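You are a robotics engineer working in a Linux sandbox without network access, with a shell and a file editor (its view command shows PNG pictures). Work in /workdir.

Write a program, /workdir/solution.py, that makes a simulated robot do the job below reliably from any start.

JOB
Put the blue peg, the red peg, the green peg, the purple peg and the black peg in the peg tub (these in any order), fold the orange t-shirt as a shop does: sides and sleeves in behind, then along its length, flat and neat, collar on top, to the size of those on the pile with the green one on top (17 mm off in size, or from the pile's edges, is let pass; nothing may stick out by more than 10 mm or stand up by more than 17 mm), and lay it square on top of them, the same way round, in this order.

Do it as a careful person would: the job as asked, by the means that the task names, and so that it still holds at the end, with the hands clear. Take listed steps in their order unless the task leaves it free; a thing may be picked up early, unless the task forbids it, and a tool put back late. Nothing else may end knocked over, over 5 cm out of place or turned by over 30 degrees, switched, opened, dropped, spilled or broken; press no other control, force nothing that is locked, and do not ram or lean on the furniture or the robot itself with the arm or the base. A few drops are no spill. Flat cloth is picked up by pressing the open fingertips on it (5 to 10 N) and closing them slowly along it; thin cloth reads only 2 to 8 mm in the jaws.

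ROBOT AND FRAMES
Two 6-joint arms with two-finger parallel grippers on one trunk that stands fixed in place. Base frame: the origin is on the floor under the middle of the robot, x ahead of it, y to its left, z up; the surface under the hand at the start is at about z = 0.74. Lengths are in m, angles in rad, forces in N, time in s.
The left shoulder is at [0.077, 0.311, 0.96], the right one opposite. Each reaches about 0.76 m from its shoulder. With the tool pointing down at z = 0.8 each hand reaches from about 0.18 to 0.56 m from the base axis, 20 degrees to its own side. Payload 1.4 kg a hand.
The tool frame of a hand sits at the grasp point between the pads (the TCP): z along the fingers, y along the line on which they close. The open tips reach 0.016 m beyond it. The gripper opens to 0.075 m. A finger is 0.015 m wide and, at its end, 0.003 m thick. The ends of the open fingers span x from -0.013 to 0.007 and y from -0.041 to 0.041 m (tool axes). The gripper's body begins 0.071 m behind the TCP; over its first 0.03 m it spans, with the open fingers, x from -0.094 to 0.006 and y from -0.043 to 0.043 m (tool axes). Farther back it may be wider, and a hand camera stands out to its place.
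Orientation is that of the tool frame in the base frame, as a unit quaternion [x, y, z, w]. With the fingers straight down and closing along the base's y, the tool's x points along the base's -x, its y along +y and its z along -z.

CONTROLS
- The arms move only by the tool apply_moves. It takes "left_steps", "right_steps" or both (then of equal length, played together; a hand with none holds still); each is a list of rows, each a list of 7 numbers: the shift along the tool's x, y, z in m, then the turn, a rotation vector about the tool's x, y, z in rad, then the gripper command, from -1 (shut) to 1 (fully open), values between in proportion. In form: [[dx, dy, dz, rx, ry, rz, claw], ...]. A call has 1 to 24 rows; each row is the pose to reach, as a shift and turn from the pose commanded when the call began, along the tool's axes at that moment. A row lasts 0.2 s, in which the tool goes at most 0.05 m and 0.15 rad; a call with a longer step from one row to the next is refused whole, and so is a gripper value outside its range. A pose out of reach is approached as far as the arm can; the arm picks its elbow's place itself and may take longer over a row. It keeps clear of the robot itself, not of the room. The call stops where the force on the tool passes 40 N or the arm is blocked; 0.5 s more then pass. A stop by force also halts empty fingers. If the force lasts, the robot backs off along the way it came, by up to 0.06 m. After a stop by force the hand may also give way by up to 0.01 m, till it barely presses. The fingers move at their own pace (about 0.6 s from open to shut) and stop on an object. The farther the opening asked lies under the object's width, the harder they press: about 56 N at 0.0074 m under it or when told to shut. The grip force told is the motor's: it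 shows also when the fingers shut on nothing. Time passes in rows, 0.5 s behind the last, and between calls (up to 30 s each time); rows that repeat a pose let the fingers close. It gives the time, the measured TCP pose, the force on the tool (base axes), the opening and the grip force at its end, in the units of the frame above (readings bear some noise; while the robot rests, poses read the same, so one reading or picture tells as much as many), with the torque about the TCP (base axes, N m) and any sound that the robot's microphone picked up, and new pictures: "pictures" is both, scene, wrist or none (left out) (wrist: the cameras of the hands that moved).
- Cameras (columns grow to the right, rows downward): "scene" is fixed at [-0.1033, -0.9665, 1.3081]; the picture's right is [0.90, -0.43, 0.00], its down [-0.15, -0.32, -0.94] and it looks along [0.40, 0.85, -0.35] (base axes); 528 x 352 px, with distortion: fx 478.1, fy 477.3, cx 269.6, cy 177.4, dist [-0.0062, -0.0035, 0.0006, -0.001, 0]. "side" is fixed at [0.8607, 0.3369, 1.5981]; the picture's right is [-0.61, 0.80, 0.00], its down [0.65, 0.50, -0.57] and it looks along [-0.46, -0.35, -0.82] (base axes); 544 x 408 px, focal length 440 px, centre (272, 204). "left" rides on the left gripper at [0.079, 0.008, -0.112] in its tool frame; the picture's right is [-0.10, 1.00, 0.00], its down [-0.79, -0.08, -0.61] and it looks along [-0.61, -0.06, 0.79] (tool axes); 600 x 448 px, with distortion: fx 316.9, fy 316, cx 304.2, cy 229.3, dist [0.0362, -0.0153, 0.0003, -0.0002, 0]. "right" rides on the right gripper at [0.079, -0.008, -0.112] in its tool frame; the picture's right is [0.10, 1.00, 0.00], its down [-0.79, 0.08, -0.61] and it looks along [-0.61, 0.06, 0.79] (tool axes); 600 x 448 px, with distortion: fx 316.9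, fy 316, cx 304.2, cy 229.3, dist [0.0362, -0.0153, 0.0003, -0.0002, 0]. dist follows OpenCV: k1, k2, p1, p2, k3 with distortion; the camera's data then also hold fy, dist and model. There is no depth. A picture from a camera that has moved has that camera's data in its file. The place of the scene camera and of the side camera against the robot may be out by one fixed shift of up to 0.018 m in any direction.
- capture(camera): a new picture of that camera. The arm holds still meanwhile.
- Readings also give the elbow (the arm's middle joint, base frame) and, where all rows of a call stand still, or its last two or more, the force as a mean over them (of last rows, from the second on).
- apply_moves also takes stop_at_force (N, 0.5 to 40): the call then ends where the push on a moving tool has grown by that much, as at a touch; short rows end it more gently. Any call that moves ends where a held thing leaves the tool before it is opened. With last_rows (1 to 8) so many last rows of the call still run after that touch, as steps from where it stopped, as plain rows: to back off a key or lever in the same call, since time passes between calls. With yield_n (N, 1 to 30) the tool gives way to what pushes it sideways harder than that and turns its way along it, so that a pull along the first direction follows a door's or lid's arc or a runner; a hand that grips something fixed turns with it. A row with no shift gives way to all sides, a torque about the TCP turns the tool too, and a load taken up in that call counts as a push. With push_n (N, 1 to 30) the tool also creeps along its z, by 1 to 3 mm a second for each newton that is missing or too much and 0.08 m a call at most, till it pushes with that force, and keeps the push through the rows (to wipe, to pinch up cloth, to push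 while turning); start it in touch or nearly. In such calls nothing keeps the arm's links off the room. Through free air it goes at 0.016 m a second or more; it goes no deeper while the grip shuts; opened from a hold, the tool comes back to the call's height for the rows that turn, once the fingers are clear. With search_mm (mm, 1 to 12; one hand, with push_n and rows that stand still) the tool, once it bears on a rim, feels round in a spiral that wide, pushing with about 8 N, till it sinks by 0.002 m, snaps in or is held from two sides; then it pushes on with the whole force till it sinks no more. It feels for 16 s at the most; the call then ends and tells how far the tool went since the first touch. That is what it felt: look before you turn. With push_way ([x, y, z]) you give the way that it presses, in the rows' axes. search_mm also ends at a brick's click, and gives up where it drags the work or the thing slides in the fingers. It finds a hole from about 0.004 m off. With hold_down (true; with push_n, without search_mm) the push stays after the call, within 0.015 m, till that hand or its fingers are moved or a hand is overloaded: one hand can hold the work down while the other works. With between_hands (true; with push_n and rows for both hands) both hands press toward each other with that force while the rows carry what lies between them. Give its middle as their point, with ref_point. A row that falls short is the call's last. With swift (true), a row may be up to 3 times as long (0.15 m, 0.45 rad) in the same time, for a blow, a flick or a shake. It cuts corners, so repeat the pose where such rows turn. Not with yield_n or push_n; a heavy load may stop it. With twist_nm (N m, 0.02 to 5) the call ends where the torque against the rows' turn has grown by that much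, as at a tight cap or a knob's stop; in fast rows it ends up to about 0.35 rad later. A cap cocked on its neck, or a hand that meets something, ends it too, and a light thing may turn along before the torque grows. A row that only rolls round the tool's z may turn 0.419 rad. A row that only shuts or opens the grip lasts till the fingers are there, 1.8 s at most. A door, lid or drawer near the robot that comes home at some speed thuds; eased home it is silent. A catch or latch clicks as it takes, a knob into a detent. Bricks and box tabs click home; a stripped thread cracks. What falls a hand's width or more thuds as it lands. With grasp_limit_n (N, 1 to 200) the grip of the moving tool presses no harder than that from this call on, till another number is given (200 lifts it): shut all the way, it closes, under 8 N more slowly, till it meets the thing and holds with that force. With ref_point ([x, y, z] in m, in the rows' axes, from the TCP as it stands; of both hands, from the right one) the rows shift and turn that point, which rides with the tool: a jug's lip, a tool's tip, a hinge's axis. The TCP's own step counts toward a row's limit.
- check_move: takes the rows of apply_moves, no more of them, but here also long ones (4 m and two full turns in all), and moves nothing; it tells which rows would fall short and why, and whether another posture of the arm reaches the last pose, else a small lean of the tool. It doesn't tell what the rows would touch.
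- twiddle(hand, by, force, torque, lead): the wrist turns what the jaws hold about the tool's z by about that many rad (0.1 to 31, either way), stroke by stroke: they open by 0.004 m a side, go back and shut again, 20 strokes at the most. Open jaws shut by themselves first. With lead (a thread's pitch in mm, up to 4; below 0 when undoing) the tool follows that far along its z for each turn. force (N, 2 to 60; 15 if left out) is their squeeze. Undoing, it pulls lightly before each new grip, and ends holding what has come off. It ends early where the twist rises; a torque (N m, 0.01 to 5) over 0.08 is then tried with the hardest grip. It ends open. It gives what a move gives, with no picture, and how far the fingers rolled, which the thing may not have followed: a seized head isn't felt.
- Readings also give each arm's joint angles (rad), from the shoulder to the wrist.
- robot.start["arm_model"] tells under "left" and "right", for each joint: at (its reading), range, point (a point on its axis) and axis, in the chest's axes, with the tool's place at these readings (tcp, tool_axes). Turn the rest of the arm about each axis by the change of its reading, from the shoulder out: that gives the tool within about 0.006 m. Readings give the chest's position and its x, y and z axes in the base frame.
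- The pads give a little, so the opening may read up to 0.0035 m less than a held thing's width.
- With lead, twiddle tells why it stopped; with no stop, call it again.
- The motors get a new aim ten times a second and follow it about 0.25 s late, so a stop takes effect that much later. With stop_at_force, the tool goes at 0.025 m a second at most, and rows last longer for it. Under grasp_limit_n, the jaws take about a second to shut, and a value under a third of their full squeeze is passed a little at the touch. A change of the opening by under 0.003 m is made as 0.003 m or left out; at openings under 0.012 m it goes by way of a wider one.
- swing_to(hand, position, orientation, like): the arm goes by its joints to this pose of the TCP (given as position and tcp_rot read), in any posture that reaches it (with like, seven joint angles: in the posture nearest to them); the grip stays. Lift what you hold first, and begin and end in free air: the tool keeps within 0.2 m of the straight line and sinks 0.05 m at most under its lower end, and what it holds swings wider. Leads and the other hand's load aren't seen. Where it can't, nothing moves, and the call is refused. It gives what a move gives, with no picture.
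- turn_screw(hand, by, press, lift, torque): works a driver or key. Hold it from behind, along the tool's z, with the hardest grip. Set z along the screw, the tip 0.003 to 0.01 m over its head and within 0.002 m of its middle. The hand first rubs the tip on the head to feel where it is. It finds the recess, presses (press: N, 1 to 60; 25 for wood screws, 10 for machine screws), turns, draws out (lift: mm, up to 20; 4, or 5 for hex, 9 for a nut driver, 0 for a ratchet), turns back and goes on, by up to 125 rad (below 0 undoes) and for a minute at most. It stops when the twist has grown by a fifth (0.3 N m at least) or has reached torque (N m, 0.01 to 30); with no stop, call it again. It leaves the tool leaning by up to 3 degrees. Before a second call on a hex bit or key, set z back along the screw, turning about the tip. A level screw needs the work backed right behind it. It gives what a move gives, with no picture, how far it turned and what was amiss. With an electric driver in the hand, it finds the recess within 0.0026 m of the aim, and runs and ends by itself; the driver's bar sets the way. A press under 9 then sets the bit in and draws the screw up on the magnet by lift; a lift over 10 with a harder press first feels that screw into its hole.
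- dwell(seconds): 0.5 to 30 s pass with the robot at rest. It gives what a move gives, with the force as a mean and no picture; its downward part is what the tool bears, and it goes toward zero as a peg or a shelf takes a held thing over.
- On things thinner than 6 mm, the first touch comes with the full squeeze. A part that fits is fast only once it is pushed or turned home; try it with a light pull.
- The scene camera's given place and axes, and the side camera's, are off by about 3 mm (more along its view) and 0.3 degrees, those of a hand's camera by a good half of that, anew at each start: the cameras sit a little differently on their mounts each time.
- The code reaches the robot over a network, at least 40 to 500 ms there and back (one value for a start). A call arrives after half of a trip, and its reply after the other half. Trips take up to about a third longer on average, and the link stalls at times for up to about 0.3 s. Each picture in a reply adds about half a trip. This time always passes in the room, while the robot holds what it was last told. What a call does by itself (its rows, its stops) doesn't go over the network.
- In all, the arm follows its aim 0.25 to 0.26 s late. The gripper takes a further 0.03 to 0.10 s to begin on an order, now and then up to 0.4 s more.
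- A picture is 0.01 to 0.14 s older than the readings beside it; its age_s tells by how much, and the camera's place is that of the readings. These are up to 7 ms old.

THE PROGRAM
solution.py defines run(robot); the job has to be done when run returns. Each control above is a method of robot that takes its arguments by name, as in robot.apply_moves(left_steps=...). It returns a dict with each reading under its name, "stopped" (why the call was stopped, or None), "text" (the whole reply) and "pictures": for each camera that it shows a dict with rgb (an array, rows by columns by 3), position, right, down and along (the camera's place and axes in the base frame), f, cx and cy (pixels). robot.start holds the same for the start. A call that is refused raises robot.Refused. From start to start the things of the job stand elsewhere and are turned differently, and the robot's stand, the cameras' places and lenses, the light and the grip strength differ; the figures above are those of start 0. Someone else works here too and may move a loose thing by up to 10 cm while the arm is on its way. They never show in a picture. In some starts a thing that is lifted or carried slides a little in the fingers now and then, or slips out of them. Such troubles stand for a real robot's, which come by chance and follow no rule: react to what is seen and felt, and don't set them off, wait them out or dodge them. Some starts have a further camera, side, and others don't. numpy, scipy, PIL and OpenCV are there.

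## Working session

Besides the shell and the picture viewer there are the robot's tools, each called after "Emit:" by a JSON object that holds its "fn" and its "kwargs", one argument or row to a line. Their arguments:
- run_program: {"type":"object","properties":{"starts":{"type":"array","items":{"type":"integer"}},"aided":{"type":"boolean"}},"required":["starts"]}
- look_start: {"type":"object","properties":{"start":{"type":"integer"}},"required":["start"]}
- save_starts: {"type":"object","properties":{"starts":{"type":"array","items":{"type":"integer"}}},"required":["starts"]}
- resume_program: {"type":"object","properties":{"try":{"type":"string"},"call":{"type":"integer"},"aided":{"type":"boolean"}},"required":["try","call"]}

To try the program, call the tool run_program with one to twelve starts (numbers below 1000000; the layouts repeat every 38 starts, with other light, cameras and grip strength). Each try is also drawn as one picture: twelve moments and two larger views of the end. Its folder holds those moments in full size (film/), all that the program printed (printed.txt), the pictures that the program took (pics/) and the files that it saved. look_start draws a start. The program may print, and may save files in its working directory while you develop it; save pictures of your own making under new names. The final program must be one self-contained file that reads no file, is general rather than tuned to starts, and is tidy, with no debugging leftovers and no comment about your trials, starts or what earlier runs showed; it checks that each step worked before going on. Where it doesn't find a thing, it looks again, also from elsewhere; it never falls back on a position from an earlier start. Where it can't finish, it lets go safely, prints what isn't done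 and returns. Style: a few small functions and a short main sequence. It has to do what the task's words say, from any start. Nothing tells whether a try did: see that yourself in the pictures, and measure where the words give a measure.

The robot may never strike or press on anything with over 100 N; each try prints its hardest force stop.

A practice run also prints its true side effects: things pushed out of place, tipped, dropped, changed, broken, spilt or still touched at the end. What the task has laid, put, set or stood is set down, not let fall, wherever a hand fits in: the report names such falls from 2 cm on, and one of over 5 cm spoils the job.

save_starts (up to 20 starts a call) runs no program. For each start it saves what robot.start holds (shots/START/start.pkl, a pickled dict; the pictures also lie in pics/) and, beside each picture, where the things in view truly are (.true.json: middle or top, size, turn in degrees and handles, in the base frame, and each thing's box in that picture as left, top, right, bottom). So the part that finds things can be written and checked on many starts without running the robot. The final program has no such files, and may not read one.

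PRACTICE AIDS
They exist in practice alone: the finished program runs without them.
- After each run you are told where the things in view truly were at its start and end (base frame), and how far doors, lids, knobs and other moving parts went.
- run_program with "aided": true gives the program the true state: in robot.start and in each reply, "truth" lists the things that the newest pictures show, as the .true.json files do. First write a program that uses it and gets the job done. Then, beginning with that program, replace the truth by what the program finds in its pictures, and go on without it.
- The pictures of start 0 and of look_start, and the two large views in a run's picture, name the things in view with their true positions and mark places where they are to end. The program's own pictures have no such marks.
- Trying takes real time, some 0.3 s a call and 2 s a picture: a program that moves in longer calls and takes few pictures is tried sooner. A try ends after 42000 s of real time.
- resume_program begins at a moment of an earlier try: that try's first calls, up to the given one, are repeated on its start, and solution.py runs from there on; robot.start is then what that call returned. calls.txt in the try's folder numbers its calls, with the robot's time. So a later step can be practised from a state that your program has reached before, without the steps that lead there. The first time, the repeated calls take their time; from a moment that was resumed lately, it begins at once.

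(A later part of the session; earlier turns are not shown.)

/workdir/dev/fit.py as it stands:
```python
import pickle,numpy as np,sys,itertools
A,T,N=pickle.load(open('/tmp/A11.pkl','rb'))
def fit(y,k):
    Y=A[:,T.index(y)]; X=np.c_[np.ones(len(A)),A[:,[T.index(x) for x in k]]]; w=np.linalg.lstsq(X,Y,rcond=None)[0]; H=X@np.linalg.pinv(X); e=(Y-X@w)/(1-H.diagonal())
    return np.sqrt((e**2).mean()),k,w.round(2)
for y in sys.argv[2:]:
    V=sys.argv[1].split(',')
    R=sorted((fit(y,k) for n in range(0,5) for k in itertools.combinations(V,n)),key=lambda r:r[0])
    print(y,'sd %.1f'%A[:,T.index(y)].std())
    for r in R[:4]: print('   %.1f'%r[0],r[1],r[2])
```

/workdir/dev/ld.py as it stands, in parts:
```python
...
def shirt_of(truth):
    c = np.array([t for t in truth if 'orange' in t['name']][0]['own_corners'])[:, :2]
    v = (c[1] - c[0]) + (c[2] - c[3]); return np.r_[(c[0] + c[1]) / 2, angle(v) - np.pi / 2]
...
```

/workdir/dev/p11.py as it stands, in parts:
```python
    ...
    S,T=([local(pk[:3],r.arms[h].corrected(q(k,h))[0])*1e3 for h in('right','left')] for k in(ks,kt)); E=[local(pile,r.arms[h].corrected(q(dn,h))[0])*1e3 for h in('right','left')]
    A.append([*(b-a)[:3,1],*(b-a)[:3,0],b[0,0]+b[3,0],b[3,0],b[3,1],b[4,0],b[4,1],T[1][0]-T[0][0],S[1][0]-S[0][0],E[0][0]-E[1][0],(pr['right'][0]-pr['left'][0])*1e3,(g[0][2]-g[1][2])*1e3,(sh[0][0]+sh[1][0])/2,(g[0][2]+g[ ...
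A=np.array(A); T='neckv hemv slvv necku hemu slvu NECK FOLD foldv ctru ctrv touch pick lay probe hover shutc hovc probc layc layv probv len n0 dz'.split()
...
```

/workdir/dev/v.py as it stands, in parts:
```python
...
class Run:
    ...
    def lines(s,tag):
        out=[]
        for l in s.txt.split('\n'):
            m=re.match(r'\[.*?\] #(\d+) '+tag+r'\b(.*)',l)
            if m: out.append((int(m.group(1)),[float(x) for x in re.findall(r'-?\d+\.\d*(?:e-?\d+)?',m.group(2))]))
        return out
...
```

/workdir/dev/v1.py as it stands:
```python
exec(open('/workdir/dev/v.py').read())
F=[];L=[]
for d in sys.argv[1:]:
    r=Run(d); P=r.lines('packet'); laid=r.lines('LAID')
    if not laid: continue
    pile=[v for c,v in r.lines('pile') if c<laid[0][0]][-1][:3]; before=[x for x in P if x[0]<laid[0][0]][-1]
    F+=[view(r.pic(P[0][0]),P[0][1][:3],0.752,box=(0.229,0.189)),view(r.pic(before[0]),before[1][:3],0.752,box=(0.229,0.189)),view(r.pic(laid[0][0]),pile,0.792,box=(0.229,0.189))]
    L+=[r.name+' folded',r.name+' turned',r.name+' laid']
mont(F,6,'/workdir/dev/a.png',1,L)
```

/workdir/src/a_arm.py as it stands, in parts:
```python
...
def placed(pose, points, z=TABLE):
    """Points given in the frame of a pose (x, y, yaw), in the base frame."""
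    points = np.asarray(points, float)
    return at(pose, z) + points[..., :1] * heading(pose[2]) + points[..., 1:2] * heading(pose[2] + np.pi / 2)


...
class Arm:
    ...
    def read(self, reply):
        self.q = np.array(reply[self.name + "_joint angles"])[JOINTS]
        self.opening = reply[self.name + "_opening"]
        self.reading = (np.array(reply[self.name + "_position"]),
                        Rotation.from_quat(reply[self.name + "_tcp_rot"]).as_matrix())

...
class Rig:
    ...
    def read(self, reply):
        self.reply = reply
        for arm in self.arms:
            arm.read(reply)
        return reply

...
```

```bash
cd /workdir; cat > dev/y13.py <<'E'
exec(open('/workdir/dev/v.py').read())
A=[]
for d in sorted(sum((glob.glob('/workdir/runs/'+g) for g in sys.argv[1].split(',')),[])):
    r=Run(d.split('/')[-1]); T=shirt_of(r.pics[0].truth); f=[v for c,v in r.lines('found (?:right|left)')]
    row=[]
    for v in f:
        row+=[*((placed(v[:3],(0.2,0))-placed(T,(0.2,0)))[:2]*1e3),np.degrees(v[2]-T[2])]
    n=int(r.name.split('_')[1]); g=[v[2:4] for c,v in r.lines('grip (?:right|left)')]
    pr=[r.lines('probe '+h)[-1][1] for h in('right','left')] if r.lines('probe left') else [[0,0]]*2
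    print(r.name.ljust(8),'%2d'%(n%38),'R',np.round(row[:3]),'L',np.round(row[3:]),'offs L',np.degrees(r.arms['left'].errors[:6]).round(1),'hover',(np.array(g[:2]+g[-2:])*1e3).round().astype(int).tolist(),'probe',(np.array(pr)*1e3).round().astype(int).tolist()); A.append(row)
A=np.array(A); print(A.mean(0),A.std(0))
E
python3 dev/y13.py '019*,020*,022*'
```

```text
019_116   2 R [-1. -2. -0.] L [-2. -3. -1.] offs L [-0.   0.   0.4 -1.  -0.5  0.7] hover [[1, 3], [4, -12], [-6, 6], [-7, -7]] probe [[0, 5], [4, -12]]
019_117   3 R [-1. -2.  0.] L [ 3. -3. -0.] offs L [-0.   0.1  0.5  2.4  1.8 -0.3] hover [[10, 3], [12, -14], [-4, 14], [-5, 0]] probe [[6, 5], [11, -13]]
019_118   4 R [-1.  0.  0.] L [ 0. -4. -0.] offs L [-0.   0.7  0.5 -0.4 -0.2 -1.6] hover [[2, 2], [9, -11], [-7, 14], [-10, -9]] probe [[1, 4], [5, -12]]
019_119   5 R [-2. -0. -1.] L [ 6. -3.  1.] offs L [ 0.  -0.4 -0.   2.2  2.9 -4.7] hover [[2, 5], [16, -22], [0, 5], [16, -21]] probe [[0, 0], [0, 0]]
019_123   9 R [-5. -1. -1.] L [13. -5.  0.] offs L [ 0.   0.5  1.4  2.3  3.7 -3. ] hover [[6, -6], [10, -16], [-4, 7], [2, -8]] probe [[2, -4], [14, -13]]
019_126  12 R [-3. -0. -1.] L [ 4. -4.  0.] offs L [ 0.  -0.2  0.3  2.7  3.6  0.8] hover [[6, 5], [7, -19], [-4, 3], [-6, -15]] probe [[1, 7], [13, -15]]
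019_127  13 R [-1.  0. -1.] L [10. -4.  1.] offs L [ 0.1  0.4 -0.   1.4  4.   1.7] hover [[2, -1], [11, -16], [-6, 7], [0, -12]] probe [[1, 4], [12, -13]]
019_130  16 R [-0. -1.  0.] L [ 0. -3.  1.] offs L [ 0.   0.1  0.6 -1.6  0.9 -0.2] hover [[3, 0], [1, -16], [-2, -4], [-8, -16]] probe [[-4, 5], [-2, -11]]
019_136  22 R [-2.  0. -0.] L [-6. -1. -1.] offs L [-0.   0.4  0.5  3.  -1.3 -0.9] hover [[2, 2], [2, -10], [-11, 5], [-13, -16]] probe [[2, 6], [-1, -9]]
019_137  23 R [-5. -2. -1.] L [ 0. -5. -1.] offs L [ 0.   1.   0.4 -1.6 -0.6  2.4] hover [[6, -1], [4, -13], [-2, 5], [-12, -4]] probe [[4, -3], [5, -11]]
019_142  28 R [-5. -3. -1.] L [-3. -6. -1.] offs L [ 0.   0.9  0.7 -2.6 -1.9  0.3] hover [[6, 2], [2, -12], [-4, 10], [-8, -9]] probe [[1, 2], [-1, -8]]
019_144  30 R [-3. -2. -0.] L [ 6. -4. -0.] offs L [ 0.   0.7  1.5 -1.1  0.6 -3.6] hover [[3, 0], [6, -11], [3, 0], [6, -11]] probe [[0, 0], [0, 0]]
020_158   6 R [-4. -2.  0.] L [ 3. -3.  0.] offs L [-0.   0.8  0.2 -1.1  0.9  0.5] hover [[5, 7], [8, -9], [-3, 11], [-2, -4]] probe [[-1, 8], [5, -3]]
020_159   7 R [ 2. -1. -1.] L [-0. -1.  0.] offs L [ 0.   0.5  0.3 -1.3  1.   5. ] hover [[4, 4], [-2, -17], [-7, 6], [-17, -13]] probe [[0, 5], [2, -15]]
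020_160   8 R [-0. -1.  0.] L [ 5. -1. -0.] offs L [ 0.  -0.3  0.2  3.4  1.9 -1.6] hover [[5, 5], [11, -15], [-4, 13], [-6, -6]] probe [[1, 5], [10, -10]]
020_166  14 R [ 0. -1. -0.] L [-4. -1. -1.] offs L [-0.   0.   0.7  1.4 -2.   1.4] hover [[1, 12], [-2, -17], [-9, 15], [-14, -5]] probe [[2, 15], [2, -12]]
020_167  15 R [-0.  2. -1.] L [-3. -3.  0.] offs L [ 0.   0.3 -0.7 -1.2  2.   1.4] hover [[8, 2], [5, -15], [-9, 7], [-10, -11]] probe [[3, 6], [15, -18]]
020_170  18 R [-4. -2. -0.] L [12. -2. -0.] offs L [0.  0.4 2.3 3.4 1.4 1.9] hover [[10, -4], [14, -9], [-3, 10], [-2, -5]] probe [[1, -2], [13, -5]]
020_171  19 R [ 2.  2. -0.] L [ 8. -5.  0.] offs L [0.  0.7 1.5 1.  1.6 3.3] hover [[-1, 6], [6, -15], [-13, 18], [-10, -20]] probe [[0, 7], [9, -12]]
020_172  20 R [-1.  1. -0.] L [-2. -1. -1.] offs L [-0.   0.2  0.1  0.9 -0.7  0.4] hover [[6, 6], [6, -11], [-6, 9], [-15, -9]] probe [[-1, 4], [2, -11]]
020_178  26 R [-3. -3.  0.] L [16. -5.  1.] offs L [ 0.1  1.  -1.2 -5.6  2.2  0.5] hover [[6, 1], [16, -15], [-11, 2], [3, -13]] probe [[-4, 0], [18, -14]]
020_181  29 R [ 6. -4. -0.] L [-8. -4. -1.] offs L [-0.   1.1  0.2 -4.2 -2.2  1.5] hover [[15, 3], [-11, -10], [-3, 5], [-22, 7]] probe [[1, -2], [-15, -9]]
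020_183  31 R [-5. -1. -0.] L [ 7. -4.  0.] offs L [ 0.   0.4  1.4  1.1  0.6 -1.8] hover [[3, 1], [9, -7], [-2, 10], [-3, -7]] probe [[0, 0], [11, -9]]
020_184  32 R [ 0. -2. -1.] L [-6. -2. -1.] offs L [ 0.   0.6 -0.2 -1.2 -1.3 -0.6] hover [[7, 6], [-3, -15], [2, 9], [-11, -5]] probe [[4, 5], [0, -13]]
022_190   0 R [-5. -3. -1.] L [ 2. -3. -0.] offs L [ 0.   0.4  0.9  0.2 -0.8 -0.5] hover [[10, -1], [4, -13], [-5, 14], [-6, -1]] probe [[2, -3], [7, -11]]
022_195   5 R [-2.  1. -1.] L [ 4. -2.  0.] offs L [ 0.  -0.   0.1  2.   2.9 -4.6] hover [[6, 5], [20, -8], [-1, 5], [-9, -11]] probe [[2, 4], [13, -15]]
022_199   9 R [-5. -1. -0.] L [16. -4.  1.] offs L [ 0.1  0.7  0.8  2.8  3.9 -2.3] hover [[6, -4], [12, -12], [-4, 4], [1, -8]] probe [[0, -3], [15, -11]]
022_201  11 R [-6. -1. -0.] L [ 2. -3. -0.] offs L [ 0.   0.5  0.1  0.3 -0.2  2.4] hover [[6, 1], [2, -11], [-6, 20], [-11, -12]] probe [[1, 0], [6, -9]]
022_204  14 R [ 0. -0. -0.] L [-4. -1. -1.] offs L [-0.   0.4  0.9  0.8 -2.1  1.3] hover [[0, 6], [-2, -9], [-8, 11], [-23, -8]] probe [[-1, 10], [0, -9]]
022_209  19 R [-2. -2. -0.] L [10. -4.  0.] offs L [0.  0.2 1.9 1.2 1.8 3.2] hover [[10, -6], [11, -10], [-3, 11], [-4, -3]] probe [[0, -8], [14, -13]]
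022_216  26 R [-3. -2. -0.] L [11. -8.  1.] offs L [ 0.1  1.2 -0.6 -6.8  2.1  0.3] hover [[6, 4], [26, -1], [-11, 4], [-2, -8]] probe [[-1, 4], [12, -14]]
022_218  28 R [-4. -1. -1.] L [-5. -5. -0.] offs L [ 0.   0.7  0.1 -2.1 -2.   0.6] hover [[7, 2], [-3, -10], [-8, 12], [-14, -10]] probe [[-2, 2], [-5, -7]]
022_222  32 R [ 1. -1. -1.] L [-7. -3. -1.] offs L [ 0.   0.6 -0.3 -1.3 -1.3 -0.5] hover [[13, 5], [-4, -9], [-2, 11], [-15, -4]] probe [[5, 4], [-1, -14]]
022_224  34 R [-1. -2. -1.] L [ 1. -1. -0.] offs L [0.  0.1 0.1 0.9 0.2 0.2] hover [[9, 2], [6, -11], [-10, 9], [-8, -7]] probe [[4, 2], [7, -11]]
022_227  37 R [-1. -3. -0.] L [ 2. -3.  0.] offs L [ 0.   0.5  0.1 -0.6  1.1  3.1] hover [[8, 6], [4, -13], [-13, 10], [-13, -4]] probe [[2, 6], [4, -11]]
022_378  36 R [ 0. -2. -0.] L [-6. -3. -1.] offs L [0. 0. 0. 0. 0. 0.] hover [] probe [[0, 0], [0, 0]]
[-1.831  -1.086  -0.4052  2.302  -3.2428 -0.1117] [2.4613 1.2977 0.4096 6.4012 1.6267 0.6244]
```

```bash
cd /workdir; python3 - <<'E'
s=open('dev/p11.py').read()
s=s.replace("(sh[0][2]-sh[1][2])]); N","(sh[0][2]-sh[1][2]),cal[0],cal[1],*np.degrees([eL[1:4].sum(),eL[4],eL[5],eR[1:4].sum(),eR[4],eR[5]]),(S[1][0]-S[0][0])+(E[0][0]-E[1][0]),op,skew,nv0,b[0,1]+b[3,1]]); N")
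s=s.replace("    A.append(","    f=[v for k,v in r.lines('found (?:right|left)')]; cal=(placed(f[0][:3],(0.2,0))-placed(f[1][:3],(0.2,0)))*1e3; eL,eR=r.arms['left'].errors,r.arms['right'].errors; op=(sh[0][-2]-sh[1][-2])*1e3; skew=(g[0][0]-g[1][0])*1e3; nv0=a[0,1]\n    A.append(")
s=s.replace("n0 dz'","n0 dz calx caly Lp Ls Lr Rp Rs Rr sum op skew nv0 NV'")
open('dev/p11b.py','w').write(s)
E
python3 dev/p11b.py '019*,020*,022*' 020_171 019_117 022_216 | cut -c1-20,160-260;  python3 dev/fit.py sum,probe,calx,hover,dz,Lp,Ls,Lr,Rp,Rs,Rr,op,skew,nv0 neckv NV hemv
```

```text
         neckv  hemv calx  caly    Lp    Ls    Lr    Rp    Rs    Rr   sum    op  skew   nv0    NV
019_116     -3     7    1     1    -1    -1     1    -2    -1    -3    -5    -0     1     2    -9
019_118     13    -7   -1     4     1    -0    -2    -0     0    -7     5    -1    -1    -3     0
019_123    -18   -13  -18     4     4     4    -3     0     1     2   -13    -1     5    -2   -18
019_126     -7    -1   -7     4     3     4     1    -0     2    -2    -9    -0     5     5    -2
019_127    -23     4  -11     4     2     4     2     2     1     2   -25     2     4    -4   -26
019_130    -13    -4   -0     2    -1     1    -0     5     3    -1    -8     0     2     5    -9
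019_136    -33   -11    4     1     4    -1    -1     1     1     0    -8     1    10    16   -22
019_137      8    -3   -5     3    -0    -1     2     3     1    -2     5    -2    -1   -13   -11
019_142    -12   -12   -2     3    -1    -2     0     1     2     0    -2     0     2   -14   -30
020_158     16    -0   -6     1    -0     1     1     1    -2     5    -6    -1    -1     3    14
020_159     11   -10    2     1    -1     1     5    -2     3    -2     0     1    -2    -8    -6
020_160     19     5   -5     0     3     2    -2     2    -1    -4    -4    -1    -0     4    15
020_166      0    12    4     0     2    -2     1    -5     0     3    -3    -2    10    10     5
020_167     -0    29    3     5    -2     2     1    -2     1     3   -14     1   -13    -9   -16
020_170    -12     6  -16     1     6     1     2     3     2    -0   -11     0    -2     1   -10
020_172     -3    -9    0     2     1    -1     0     1     0     2    -0    -1     5    -3   -10
020_178    -14    17  -19     1    -6     2     0     4     1    -3   -26    -2     5    -8   -20
020_181      5    19   14     1    -3    -2     2     5     1    -0    18    -2     0    10    12
020_183     -5     4  -12     4     3     1    -2     1    -0     5   -11    -1     4    -4   -11
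020_184    -11    -5    6    -0    -1    -1    -1     2     2     1     5     0    -3    -1   -14
022_190      6    15   -7     0     1    -1    -1     1     2     3    -2     0     0    -0    -0
022_195     11    21   -5     3     2     3    -5     2     1     3    -3     0    11     3    14
022_199     -4    -5  -21     3     4     4    -2     0     1     2   -20    -1     7     7     5
022_201      1     2   -7     2     1    -0     2    -2     1    -5    -9     1    -1    -8   -14
022_204    -10     4    4     1     2    -2     1    -5     0     3    -1     1     2    -8   -27
022_209     -1    12  -12     2     3     2     3     6    -1     0   -12     2    -6   -10    -9
022_218    -12    -6    1     4    -1    -2     1     1     2     1     1     1     2    -0   -17
022_222     30    25    7     2    -1    -1    -0     2     2     1    10     1    -9     3    29
022_224     -4    14   -2    -1     1     0     0     2     0    -2    -0     1     1    -8    -9
022_227     12    -5   -4     1    -0     1     3     1    -2    -2    -4    -0    -3    -2    15
mean      -1.9   3.5 -3.8   1.9   0.9   0.5   0.4   0.9   0.7   0.1  -5.1  -0.1   1.0  -1.2  -6.1
sd        13.2  11.3  8.2   1.5   2.4   1.9   1.9   2.6   1.3   2.8   9.3   1.1   5.2   7.0  14.2
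neckv sd 13.2
   10.1 ('sum', 'probe', 'Rs', 'skew') [ 2.31  1.6  -1.37 -2.65 -0.71]
   10.2 ('sum', 'probe', 'skew') [-0.05  1.71 -1.56 -0.69]
   10.2 ('sum', 'probe', 'dz', 'skew') [ 1.18  1.58 -1.45  0.75 -0.78]
   10.3 ('sum', 'probe', 'skew', 'nv0') [ 0.15  1.77 -1.73 -0.94  0.41]
NV sd 14.2
   10.7 ('sum', 'probe', 'skew', 'nv0') [-3.87  1.65 -1.81 -0.89  1.46]
   10.7 ('sum', 'probe', 'Ls', 'nv0') [-3.11  1.77 -1.19  2.83  1.02]
   10.8 ('sum', 'Ls', 'Rs', 'nv0') [ 1.46  1.26  4.68 -3.54  0.74]
   11.0 ('sum', 'probe', 'nv0') [-4.47  1.78 -1.8   1.16]
hemv sd 11.3
   11.6 ('probe', 'calx', 'Rp', 'Rr') [ 0.71 -1.46  1.47  1.35  0.85]
   11.7 ('Lp',) [ 4.6  -1.18]
   11.7 () [3.5]
   11.7 ('probe', 'calx', 'Rp') [ 0.92 -1.44  1.43  1.21]
```

```bash
cd /workdir; for r in 022_start216 020_start178; do sed -n '/saved strip/,/saved laid/p' runs/$r/dev.txt | grep -E "grip |touch|shut|deeper|packet|probe|base|strip|down|RETRY" | cut -c14-150; echo; done; python3 dev/v1.py 022_start216 020_start178 022_start222 022_start199
```

```text
saved strip call 197
#201 touch err [-3.6  1.4 -0.7] tilt 0 Fz 9.8 open 0.075 grip 0.0
#202 dragged [ 0.0039  0.0063 -0.0014] err [-7.6 -4.9  0.7] tilt 1 Fz 5.2 open 0.075 grip 0.1
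#207 strip [0.0934 0.0899 0.0876 0.0899 0.0949] [0.0752 0.0803 0.0806 0.0765 0.0741] length [-0.0005  0.4406]
#209 grip right [ 0.0059 -0.0652] offset [0.0057 0.0039 0.    ]
#211 grip left [-0.0039  0.06  ] offset [ 0.026  -0.0009  0.    ]
#216 touch err [-6.7  3.5  0.3] tilt 31 Fz 16.1 open 0.0339 grip 0.1
#217 touch err [-0.1 -1.5  6.3] tilt 31 Fz 8.8 open 0.0334 grip 0.1
#219 shut err [-5.5  5.1  1.7] tilt 32 Fz 12.5 open 0.0031 grip 39.5
#220 shut err [-5.2 -6.2  5.6] tilt 31 Fz 5.9 open 0.0026 grip 8.5
#221 deeper [-0.0066 -0.0002]
#222 carried True err [-2.8  0.7 -4.2] tilt 33 Fz -1.3 open 0.0029 grip 39.5
#223 carried True err [ -1.    3.  -11.3] tilt 32 Fz -2.1 open 0.0024 grip 7.1
#225 carried True err [ 1.5  3.9 -3. ] tilt 35 Fz -3.3 open 0.0029 grip 38.7
#226 carried True err [  2.1   1.7 -14.2] tilt 34 Fz -3.5 open 0.0024 grip 7.2
#228 carried True err [ 1.7  3.3 -6.7] tilt 32 Fz -0.4 open 0.0029 grip 38.5
#229 carried True err [3.7 1.2 3.7] tilt 45 Fz 0.3 open 0.0024 grip 7.3
#231 base [-0.0006 -0.0255] -0.0447 top 0.879
#232 carried True err [-0.4  5.2 -3.3] tilt 33 Fz 1.3 open 0.0029 grip 39.1
#233 carried True err [-4.8 -3.4  3.1] tilt 50 Fz 2.2 open 0.0024 grip 7.4
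#240 packet [ 0.4238 -0.2574 -0.0929] [0.2331 0.1719] fit [0.2117 0.168 ] 0.0012 TRUE [0.407, -0.249]  top 0.788
saved packet call 240
#246 touch err [-3.7  0.2 -8.3] tilt 1 Fz 5.1 open 0.075 grip 0.1
#248 dragged [-0.0019  0.0103 -0.0015] err [ -1.8 -10.1  -6.8] tilt 2 Fz 4.0 open 0.0748 grip 0.0
#251 packet [ 0.3301 -0.0693  3.1146] [0.2318 0.1758] fit [0.2109 0.1719] 0.0007 TRUE [0.344, -0.066]  top 0.787
#262 touch err [-7.   6.1 -1. ] tilt 23 Fz 9.9 open 0.0748 grip 0.0
#264 dragged [0.0004 0.0155 0.0014] err [-7.4 -9.5 -2.4] tilt 2 Fz 6.6 open 0.0748 grip 0.0
#272 probe left [ 0.0123 -0.0139]
#274 probe right [-0.001   0.0036]
#277 packet [ 0.332  -0.0702  3.1107] [0.2314 0.1765] fit [0.2108 0.1727] 0.0006 TRUE [0.344, -0.066]  top 0.787
#279 grip right [-0.0992  0.0621] offset [-0.0108  0.0044  0.    ]
#281 grip left [-0.1139 -0.0659] offset [-0.0022 -0.0079  0.    ]
#285 touch err [-2.4 -2.9 -1. ] tilt 30 Fz 8.1 open 0.0418 grip 0.0
#286 touch err [-0.1  1.2  6.1] tilt 30 Fz 10.8 open 0.042 grip 0.1
#288 shut err [6.8 0.9 2. ] tilt 31 Fz 4.2 open 0.0042 grip 36.1
#289 shut err [13.4 -1.1  8.2] tilt 31 Fz 7.6 open 0.0081 grip 43.6
#290 deeper [0.0023 0.0002]
#291 carried True err [ 6.9 -0.  -1.8] tilt 34 Fz -0.1 open 0.0042 grip 35.1
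#292 carried True err [ 9.1 -2.1  2. ] tilt 34 Fz 0.7 open 0.0079 grip 41.7
#294 carried True err [-0.3  2.4 -2. ] tilt 31 Fz -2.0 open 0.0042 grip 35.7
#295 carried True err [-0.8  1.6 -5.4] tilt 40 Fz -2.2 open 0.0077 grip 41.1
#297 carried True err [-2.2  2.  -2.1] tilt 32 Fz 0.8 open 0.004 grip 35.2
#298 carried True err [-1.1  3.1 -7.7] tilt 59 Fz -1.2 open 0.007 grip 36.8
#300 carried True err [-0.7  2.5 -4. ] tilt 32 Fz -0.4 open 0.0042 grip 35.1
#301 carried True err [-0.8 -3.   1.9] tilt 37 Fz 0.4 open 0.007 grip 37.2
#303 carried True err [-5.6  6.5 -1.9] tilt 37 Fz 0.0 open 0.0042 grip 35.3
#304 carried True err [5.7 0.2 1.5] tilt 38 Fz 0.5 open 0.007 grip 36.6
#308 down err [ 0.5 -2.1  3.2] tilt 37 Fz -0.5 open 0.007 grip 36.8
#308 down err [0.  1.8 0.9] tilt 37 Fz -2.6 open 0.0042 grip 34.9
#312 packet [ 0.365  -0.2863  0.1115] [0.2135 0.1795] fit [0.1972 0.1654] 0.0012 TRUE [0.358, -0.286]  top 0.820

saved strip call 209
#213 touch err [-3.7  0.5 -3.9] tilt 0 Fz 5.8 open 0.0749 grip 0.3
#214 dragged [ 0.0038  0.0017 -0.0009] err [-7.5 -1.2 -3. ] tilt 1 Fz 3.9 open 0.0749 grip 0.2
#219 strip [0.0881 0.0847 0.0805 0.0822 0.0887] [0.088  0.0907 0.0886 0.0832 0.0777] length [0.0028 0.4464]
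#221 grip right [ 0.0084 -0.0688] offset [0.0059 0.001  0.    ]
#223 grip left [-0.0005  0.0643] offset [ 0.0161 -0.0154  0.    ]
#228 touch err [-14.2   2.9  -2.1] tilt 26 Fz 12.2 open 0.0342 grip 0.0
#229 touch err [ 1.  -0.7  2.5] tilt 26 Fz 13.2 open 0.0346 grip 0.0
#231 shut err [-9.6  3.2 -1.8] tilt 26 Fz 9.2 open 0.002 grip 58.5
#232 shut err [-0.3 -6.   3.9] tilt 27 Fz 9.0 open 0.0041 grip 13.8
#234 RETRY the shirt could not be pinched
#240 strip [0.0861 0.0837 0.0798 0.0779 0.082 ] [0.0859 0.0883 0.0884 0.0869 0.0841] length [0.003  0.4473]
#242 grip right [ 0.0097 -0.0652] offset [ 0.0043 -0.0066  0.    ]
#244 grip left [0.0033 0.0629] offset [ 0.0162 -0.0131  0.    ]
#249 touch err [-8.9  1.3 -2.6] tilt 25 Fz 7.9 open 0.0337 grip 0.1
#250 touch err [ 4.  -3.5  3.4] tilt 26 Fz 10.0 open 0.0337 grip 0.0
#252 shut err [-10.    1.7  -1.4] tilt 26 Fz 3.4 open 0.0029 grip 25.7
#253 shut err [ 1.5 -7.3  4.1] tilt 26 Fz 6.2 open 0.0034 grip 57.8
#254 deeper [-0.0088  0.004 ]
#255 carried True err [-2.   1.7  1.4] tilt 29 Fz -1.1 open 0.0029 grip 24.5
#256 carried True err [ 2.4 -1.  -7.6] tilt 28 Fz -1.0 open 0.0034 grip 58.4
#258 carried True err [-1.6  3.4  1.4] tilt 37 Fz -1.8 open 0.0029 grip 24.8
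#259 carried True err [ 7.7 -3.1 -4.9] tilt 36 Fz -2.5 open 0.0034 grip 58.2
#261 carried True err [0.3 2.5 0.3] tilt 27 Fz -0.7 open 0.0029 grip 24.8
#262 carried True err [ 9.6 -1.6  7. ] tilt 46 Fz 1.2 open 0.0034 grip 57.8
#264 base [-0.0032 -0.0057] -0.0853 top 0.894
#265 carried True err [0.1 2.  3.6] tilt 28 Fz 0.7 open 0.0029 grip 24.0
#266 carried True err [ 6.2 -5.6 12.4] tilt 52 Fz 0.8 open 0.0034 grip 58.0
#274 packet [ 0.4127 -0.2263 -0.1507] [0.2214 0.1771] fit [0.2106 0.1707] 0.0014 TRUE [0.402, -0.218]  top 0.781
saved packet call 274
#281 touch err [-10.5  -2.9 -10.3] tilt 2 Fz 5.8 open 0.0748 grip 0.1
#283 dragged [-0.0056  0.0121 -0.0027] err [ -4.7 -15.   -7.6] tilt 3 Fz 4.8 open 0.0746 grip 0.1
#286 packet [ 0.3165 -0.0876  3.1737] [0.2221 0.1731] fit [0.2112 0.1671] 0.001 TRUE [0.327, -0.084]  top 0.781
#288 packet [ 0.3191 -0.0849  3.1669] [0.223  0.1758] fit [0.2182 0.1704] 0.0007 TRUE [0.327, -0.084]  top 0.781
#294 touch err [-4.1 -3.8 -6.9] tilt 1 Fz 4.3 open 0.075 grip 0.1
#295 dragged [ 0.005   0.0052 -0.001 ] err [-9.1 -9.  -5.9] tilt 2 Fz 2.2 open 0.075 grip 0.1
#298 packet [ 0.3282 -0.06    3.1707] [0.2224 0.1749] fit [0.2113 0.1686] 0.0012 TRUE [0.336, -0.059]  top 0.780
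#309 touch err [-2.5  1.9 -5.2] tilt 24 Fz 8.9 open 0.0749 grip 0.0
#311 dragged [-0.0039  0.0084  0.0005] err [ 1.4 -6.6 -5.6] tilt 1 Fz 4.1 open 0.0748 grip 0.1
#319 probe left [ 0.0178 -0.0142]
#322 probe right [-0.0044 -0.0001]
#325 packet [ 0.3294 -0.0623  3.1452] [0.2202 0.176 ] fit [0.2112 0.17  ] 0.001 TRUE [0.336, -0.059]  top 0.780
#327 grip right [-0.1047  0.0612] offset [-0.0107  0.0019  0.    ]
#329 grip left [-0.1094 -0.0645] offset [ 0.0028 -0.0132  0.    ]
#334 touch err [-5.8 -2.5 -5.1] tilt 25 Fz 8.9 open 0.0416 grip 0.1
#335 touch err [-2.5  0.2  5. ] tilt 25 Fz 11.2 open 0.0421 grip 0.5
#337 shut err [ 3.7 -1.1 -2.7] tilt 25 Fz 1.9 open 0.0035 grip 57.8
#338 shut err [11.1 -4.4  5.6] tilt 26 Fz 7.8 open 0.0057 grip 58.1
#339 deeper [0.0058 0.0025]
#340 carried True err [10.8  0.4 -1.1] tilt 30 Fz -0.1 open 0.0034 grip 57.4
#341 carried True err [ 5.5 -1.3 -8.3] tilt 30 Fz -0.2 open 0.0055 grip 58.1
#343 carried True err [-1.6  0.4 -3.5] tilt 26 Fz -2.4 open 0.0034 grip 57.9
#344 carried True err [-2.3 -1.3 -8.1] tilt 35 Fz -2.3 open 0.0055 grip 57.4
#346 carried True err [-5.3  1.7 -3.3] tilt 32 Fz -0.2 open 0.0034 grip 57.5
#347 carried True err [-6.6 -6.1 -3.9] tilt 59 Fz 1.4 open 0.005 grip 58.0
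#349 carried True err [-4.7  1.5 -2.8] tilt 31 Fz -1.3 open 0.0034 grip 58.0
#350 carried True err [-2.9 -2.3 -0.6] tilt 36 Fz 0.5 open 0.005 grip 57.9
#352 carried True err [2.3 2.3 0.4] tilt 28 Fz 1.2 open 0.0034 grip 57.8
#353 carried True err [-1.6 -2.7  1.2] tilt 34 Fz 0.3 open 0.005 grip 57.1
#357 down err [ 2.1 -1.9  3.5] tilt 33 Fz 0.1 open 0.005 grip 58.3
#357 down err [-0.   0.7  0.3] tilt 28 Fz 0.6 open 0.0034 grip 58.0
#362 packet [ 0.3961 -0.2893  0.1037] [0.2332 0.1732] fit [0.2054 0.1592] 0.0018 TRUE [0.39, -0.288]  top 0.825
```

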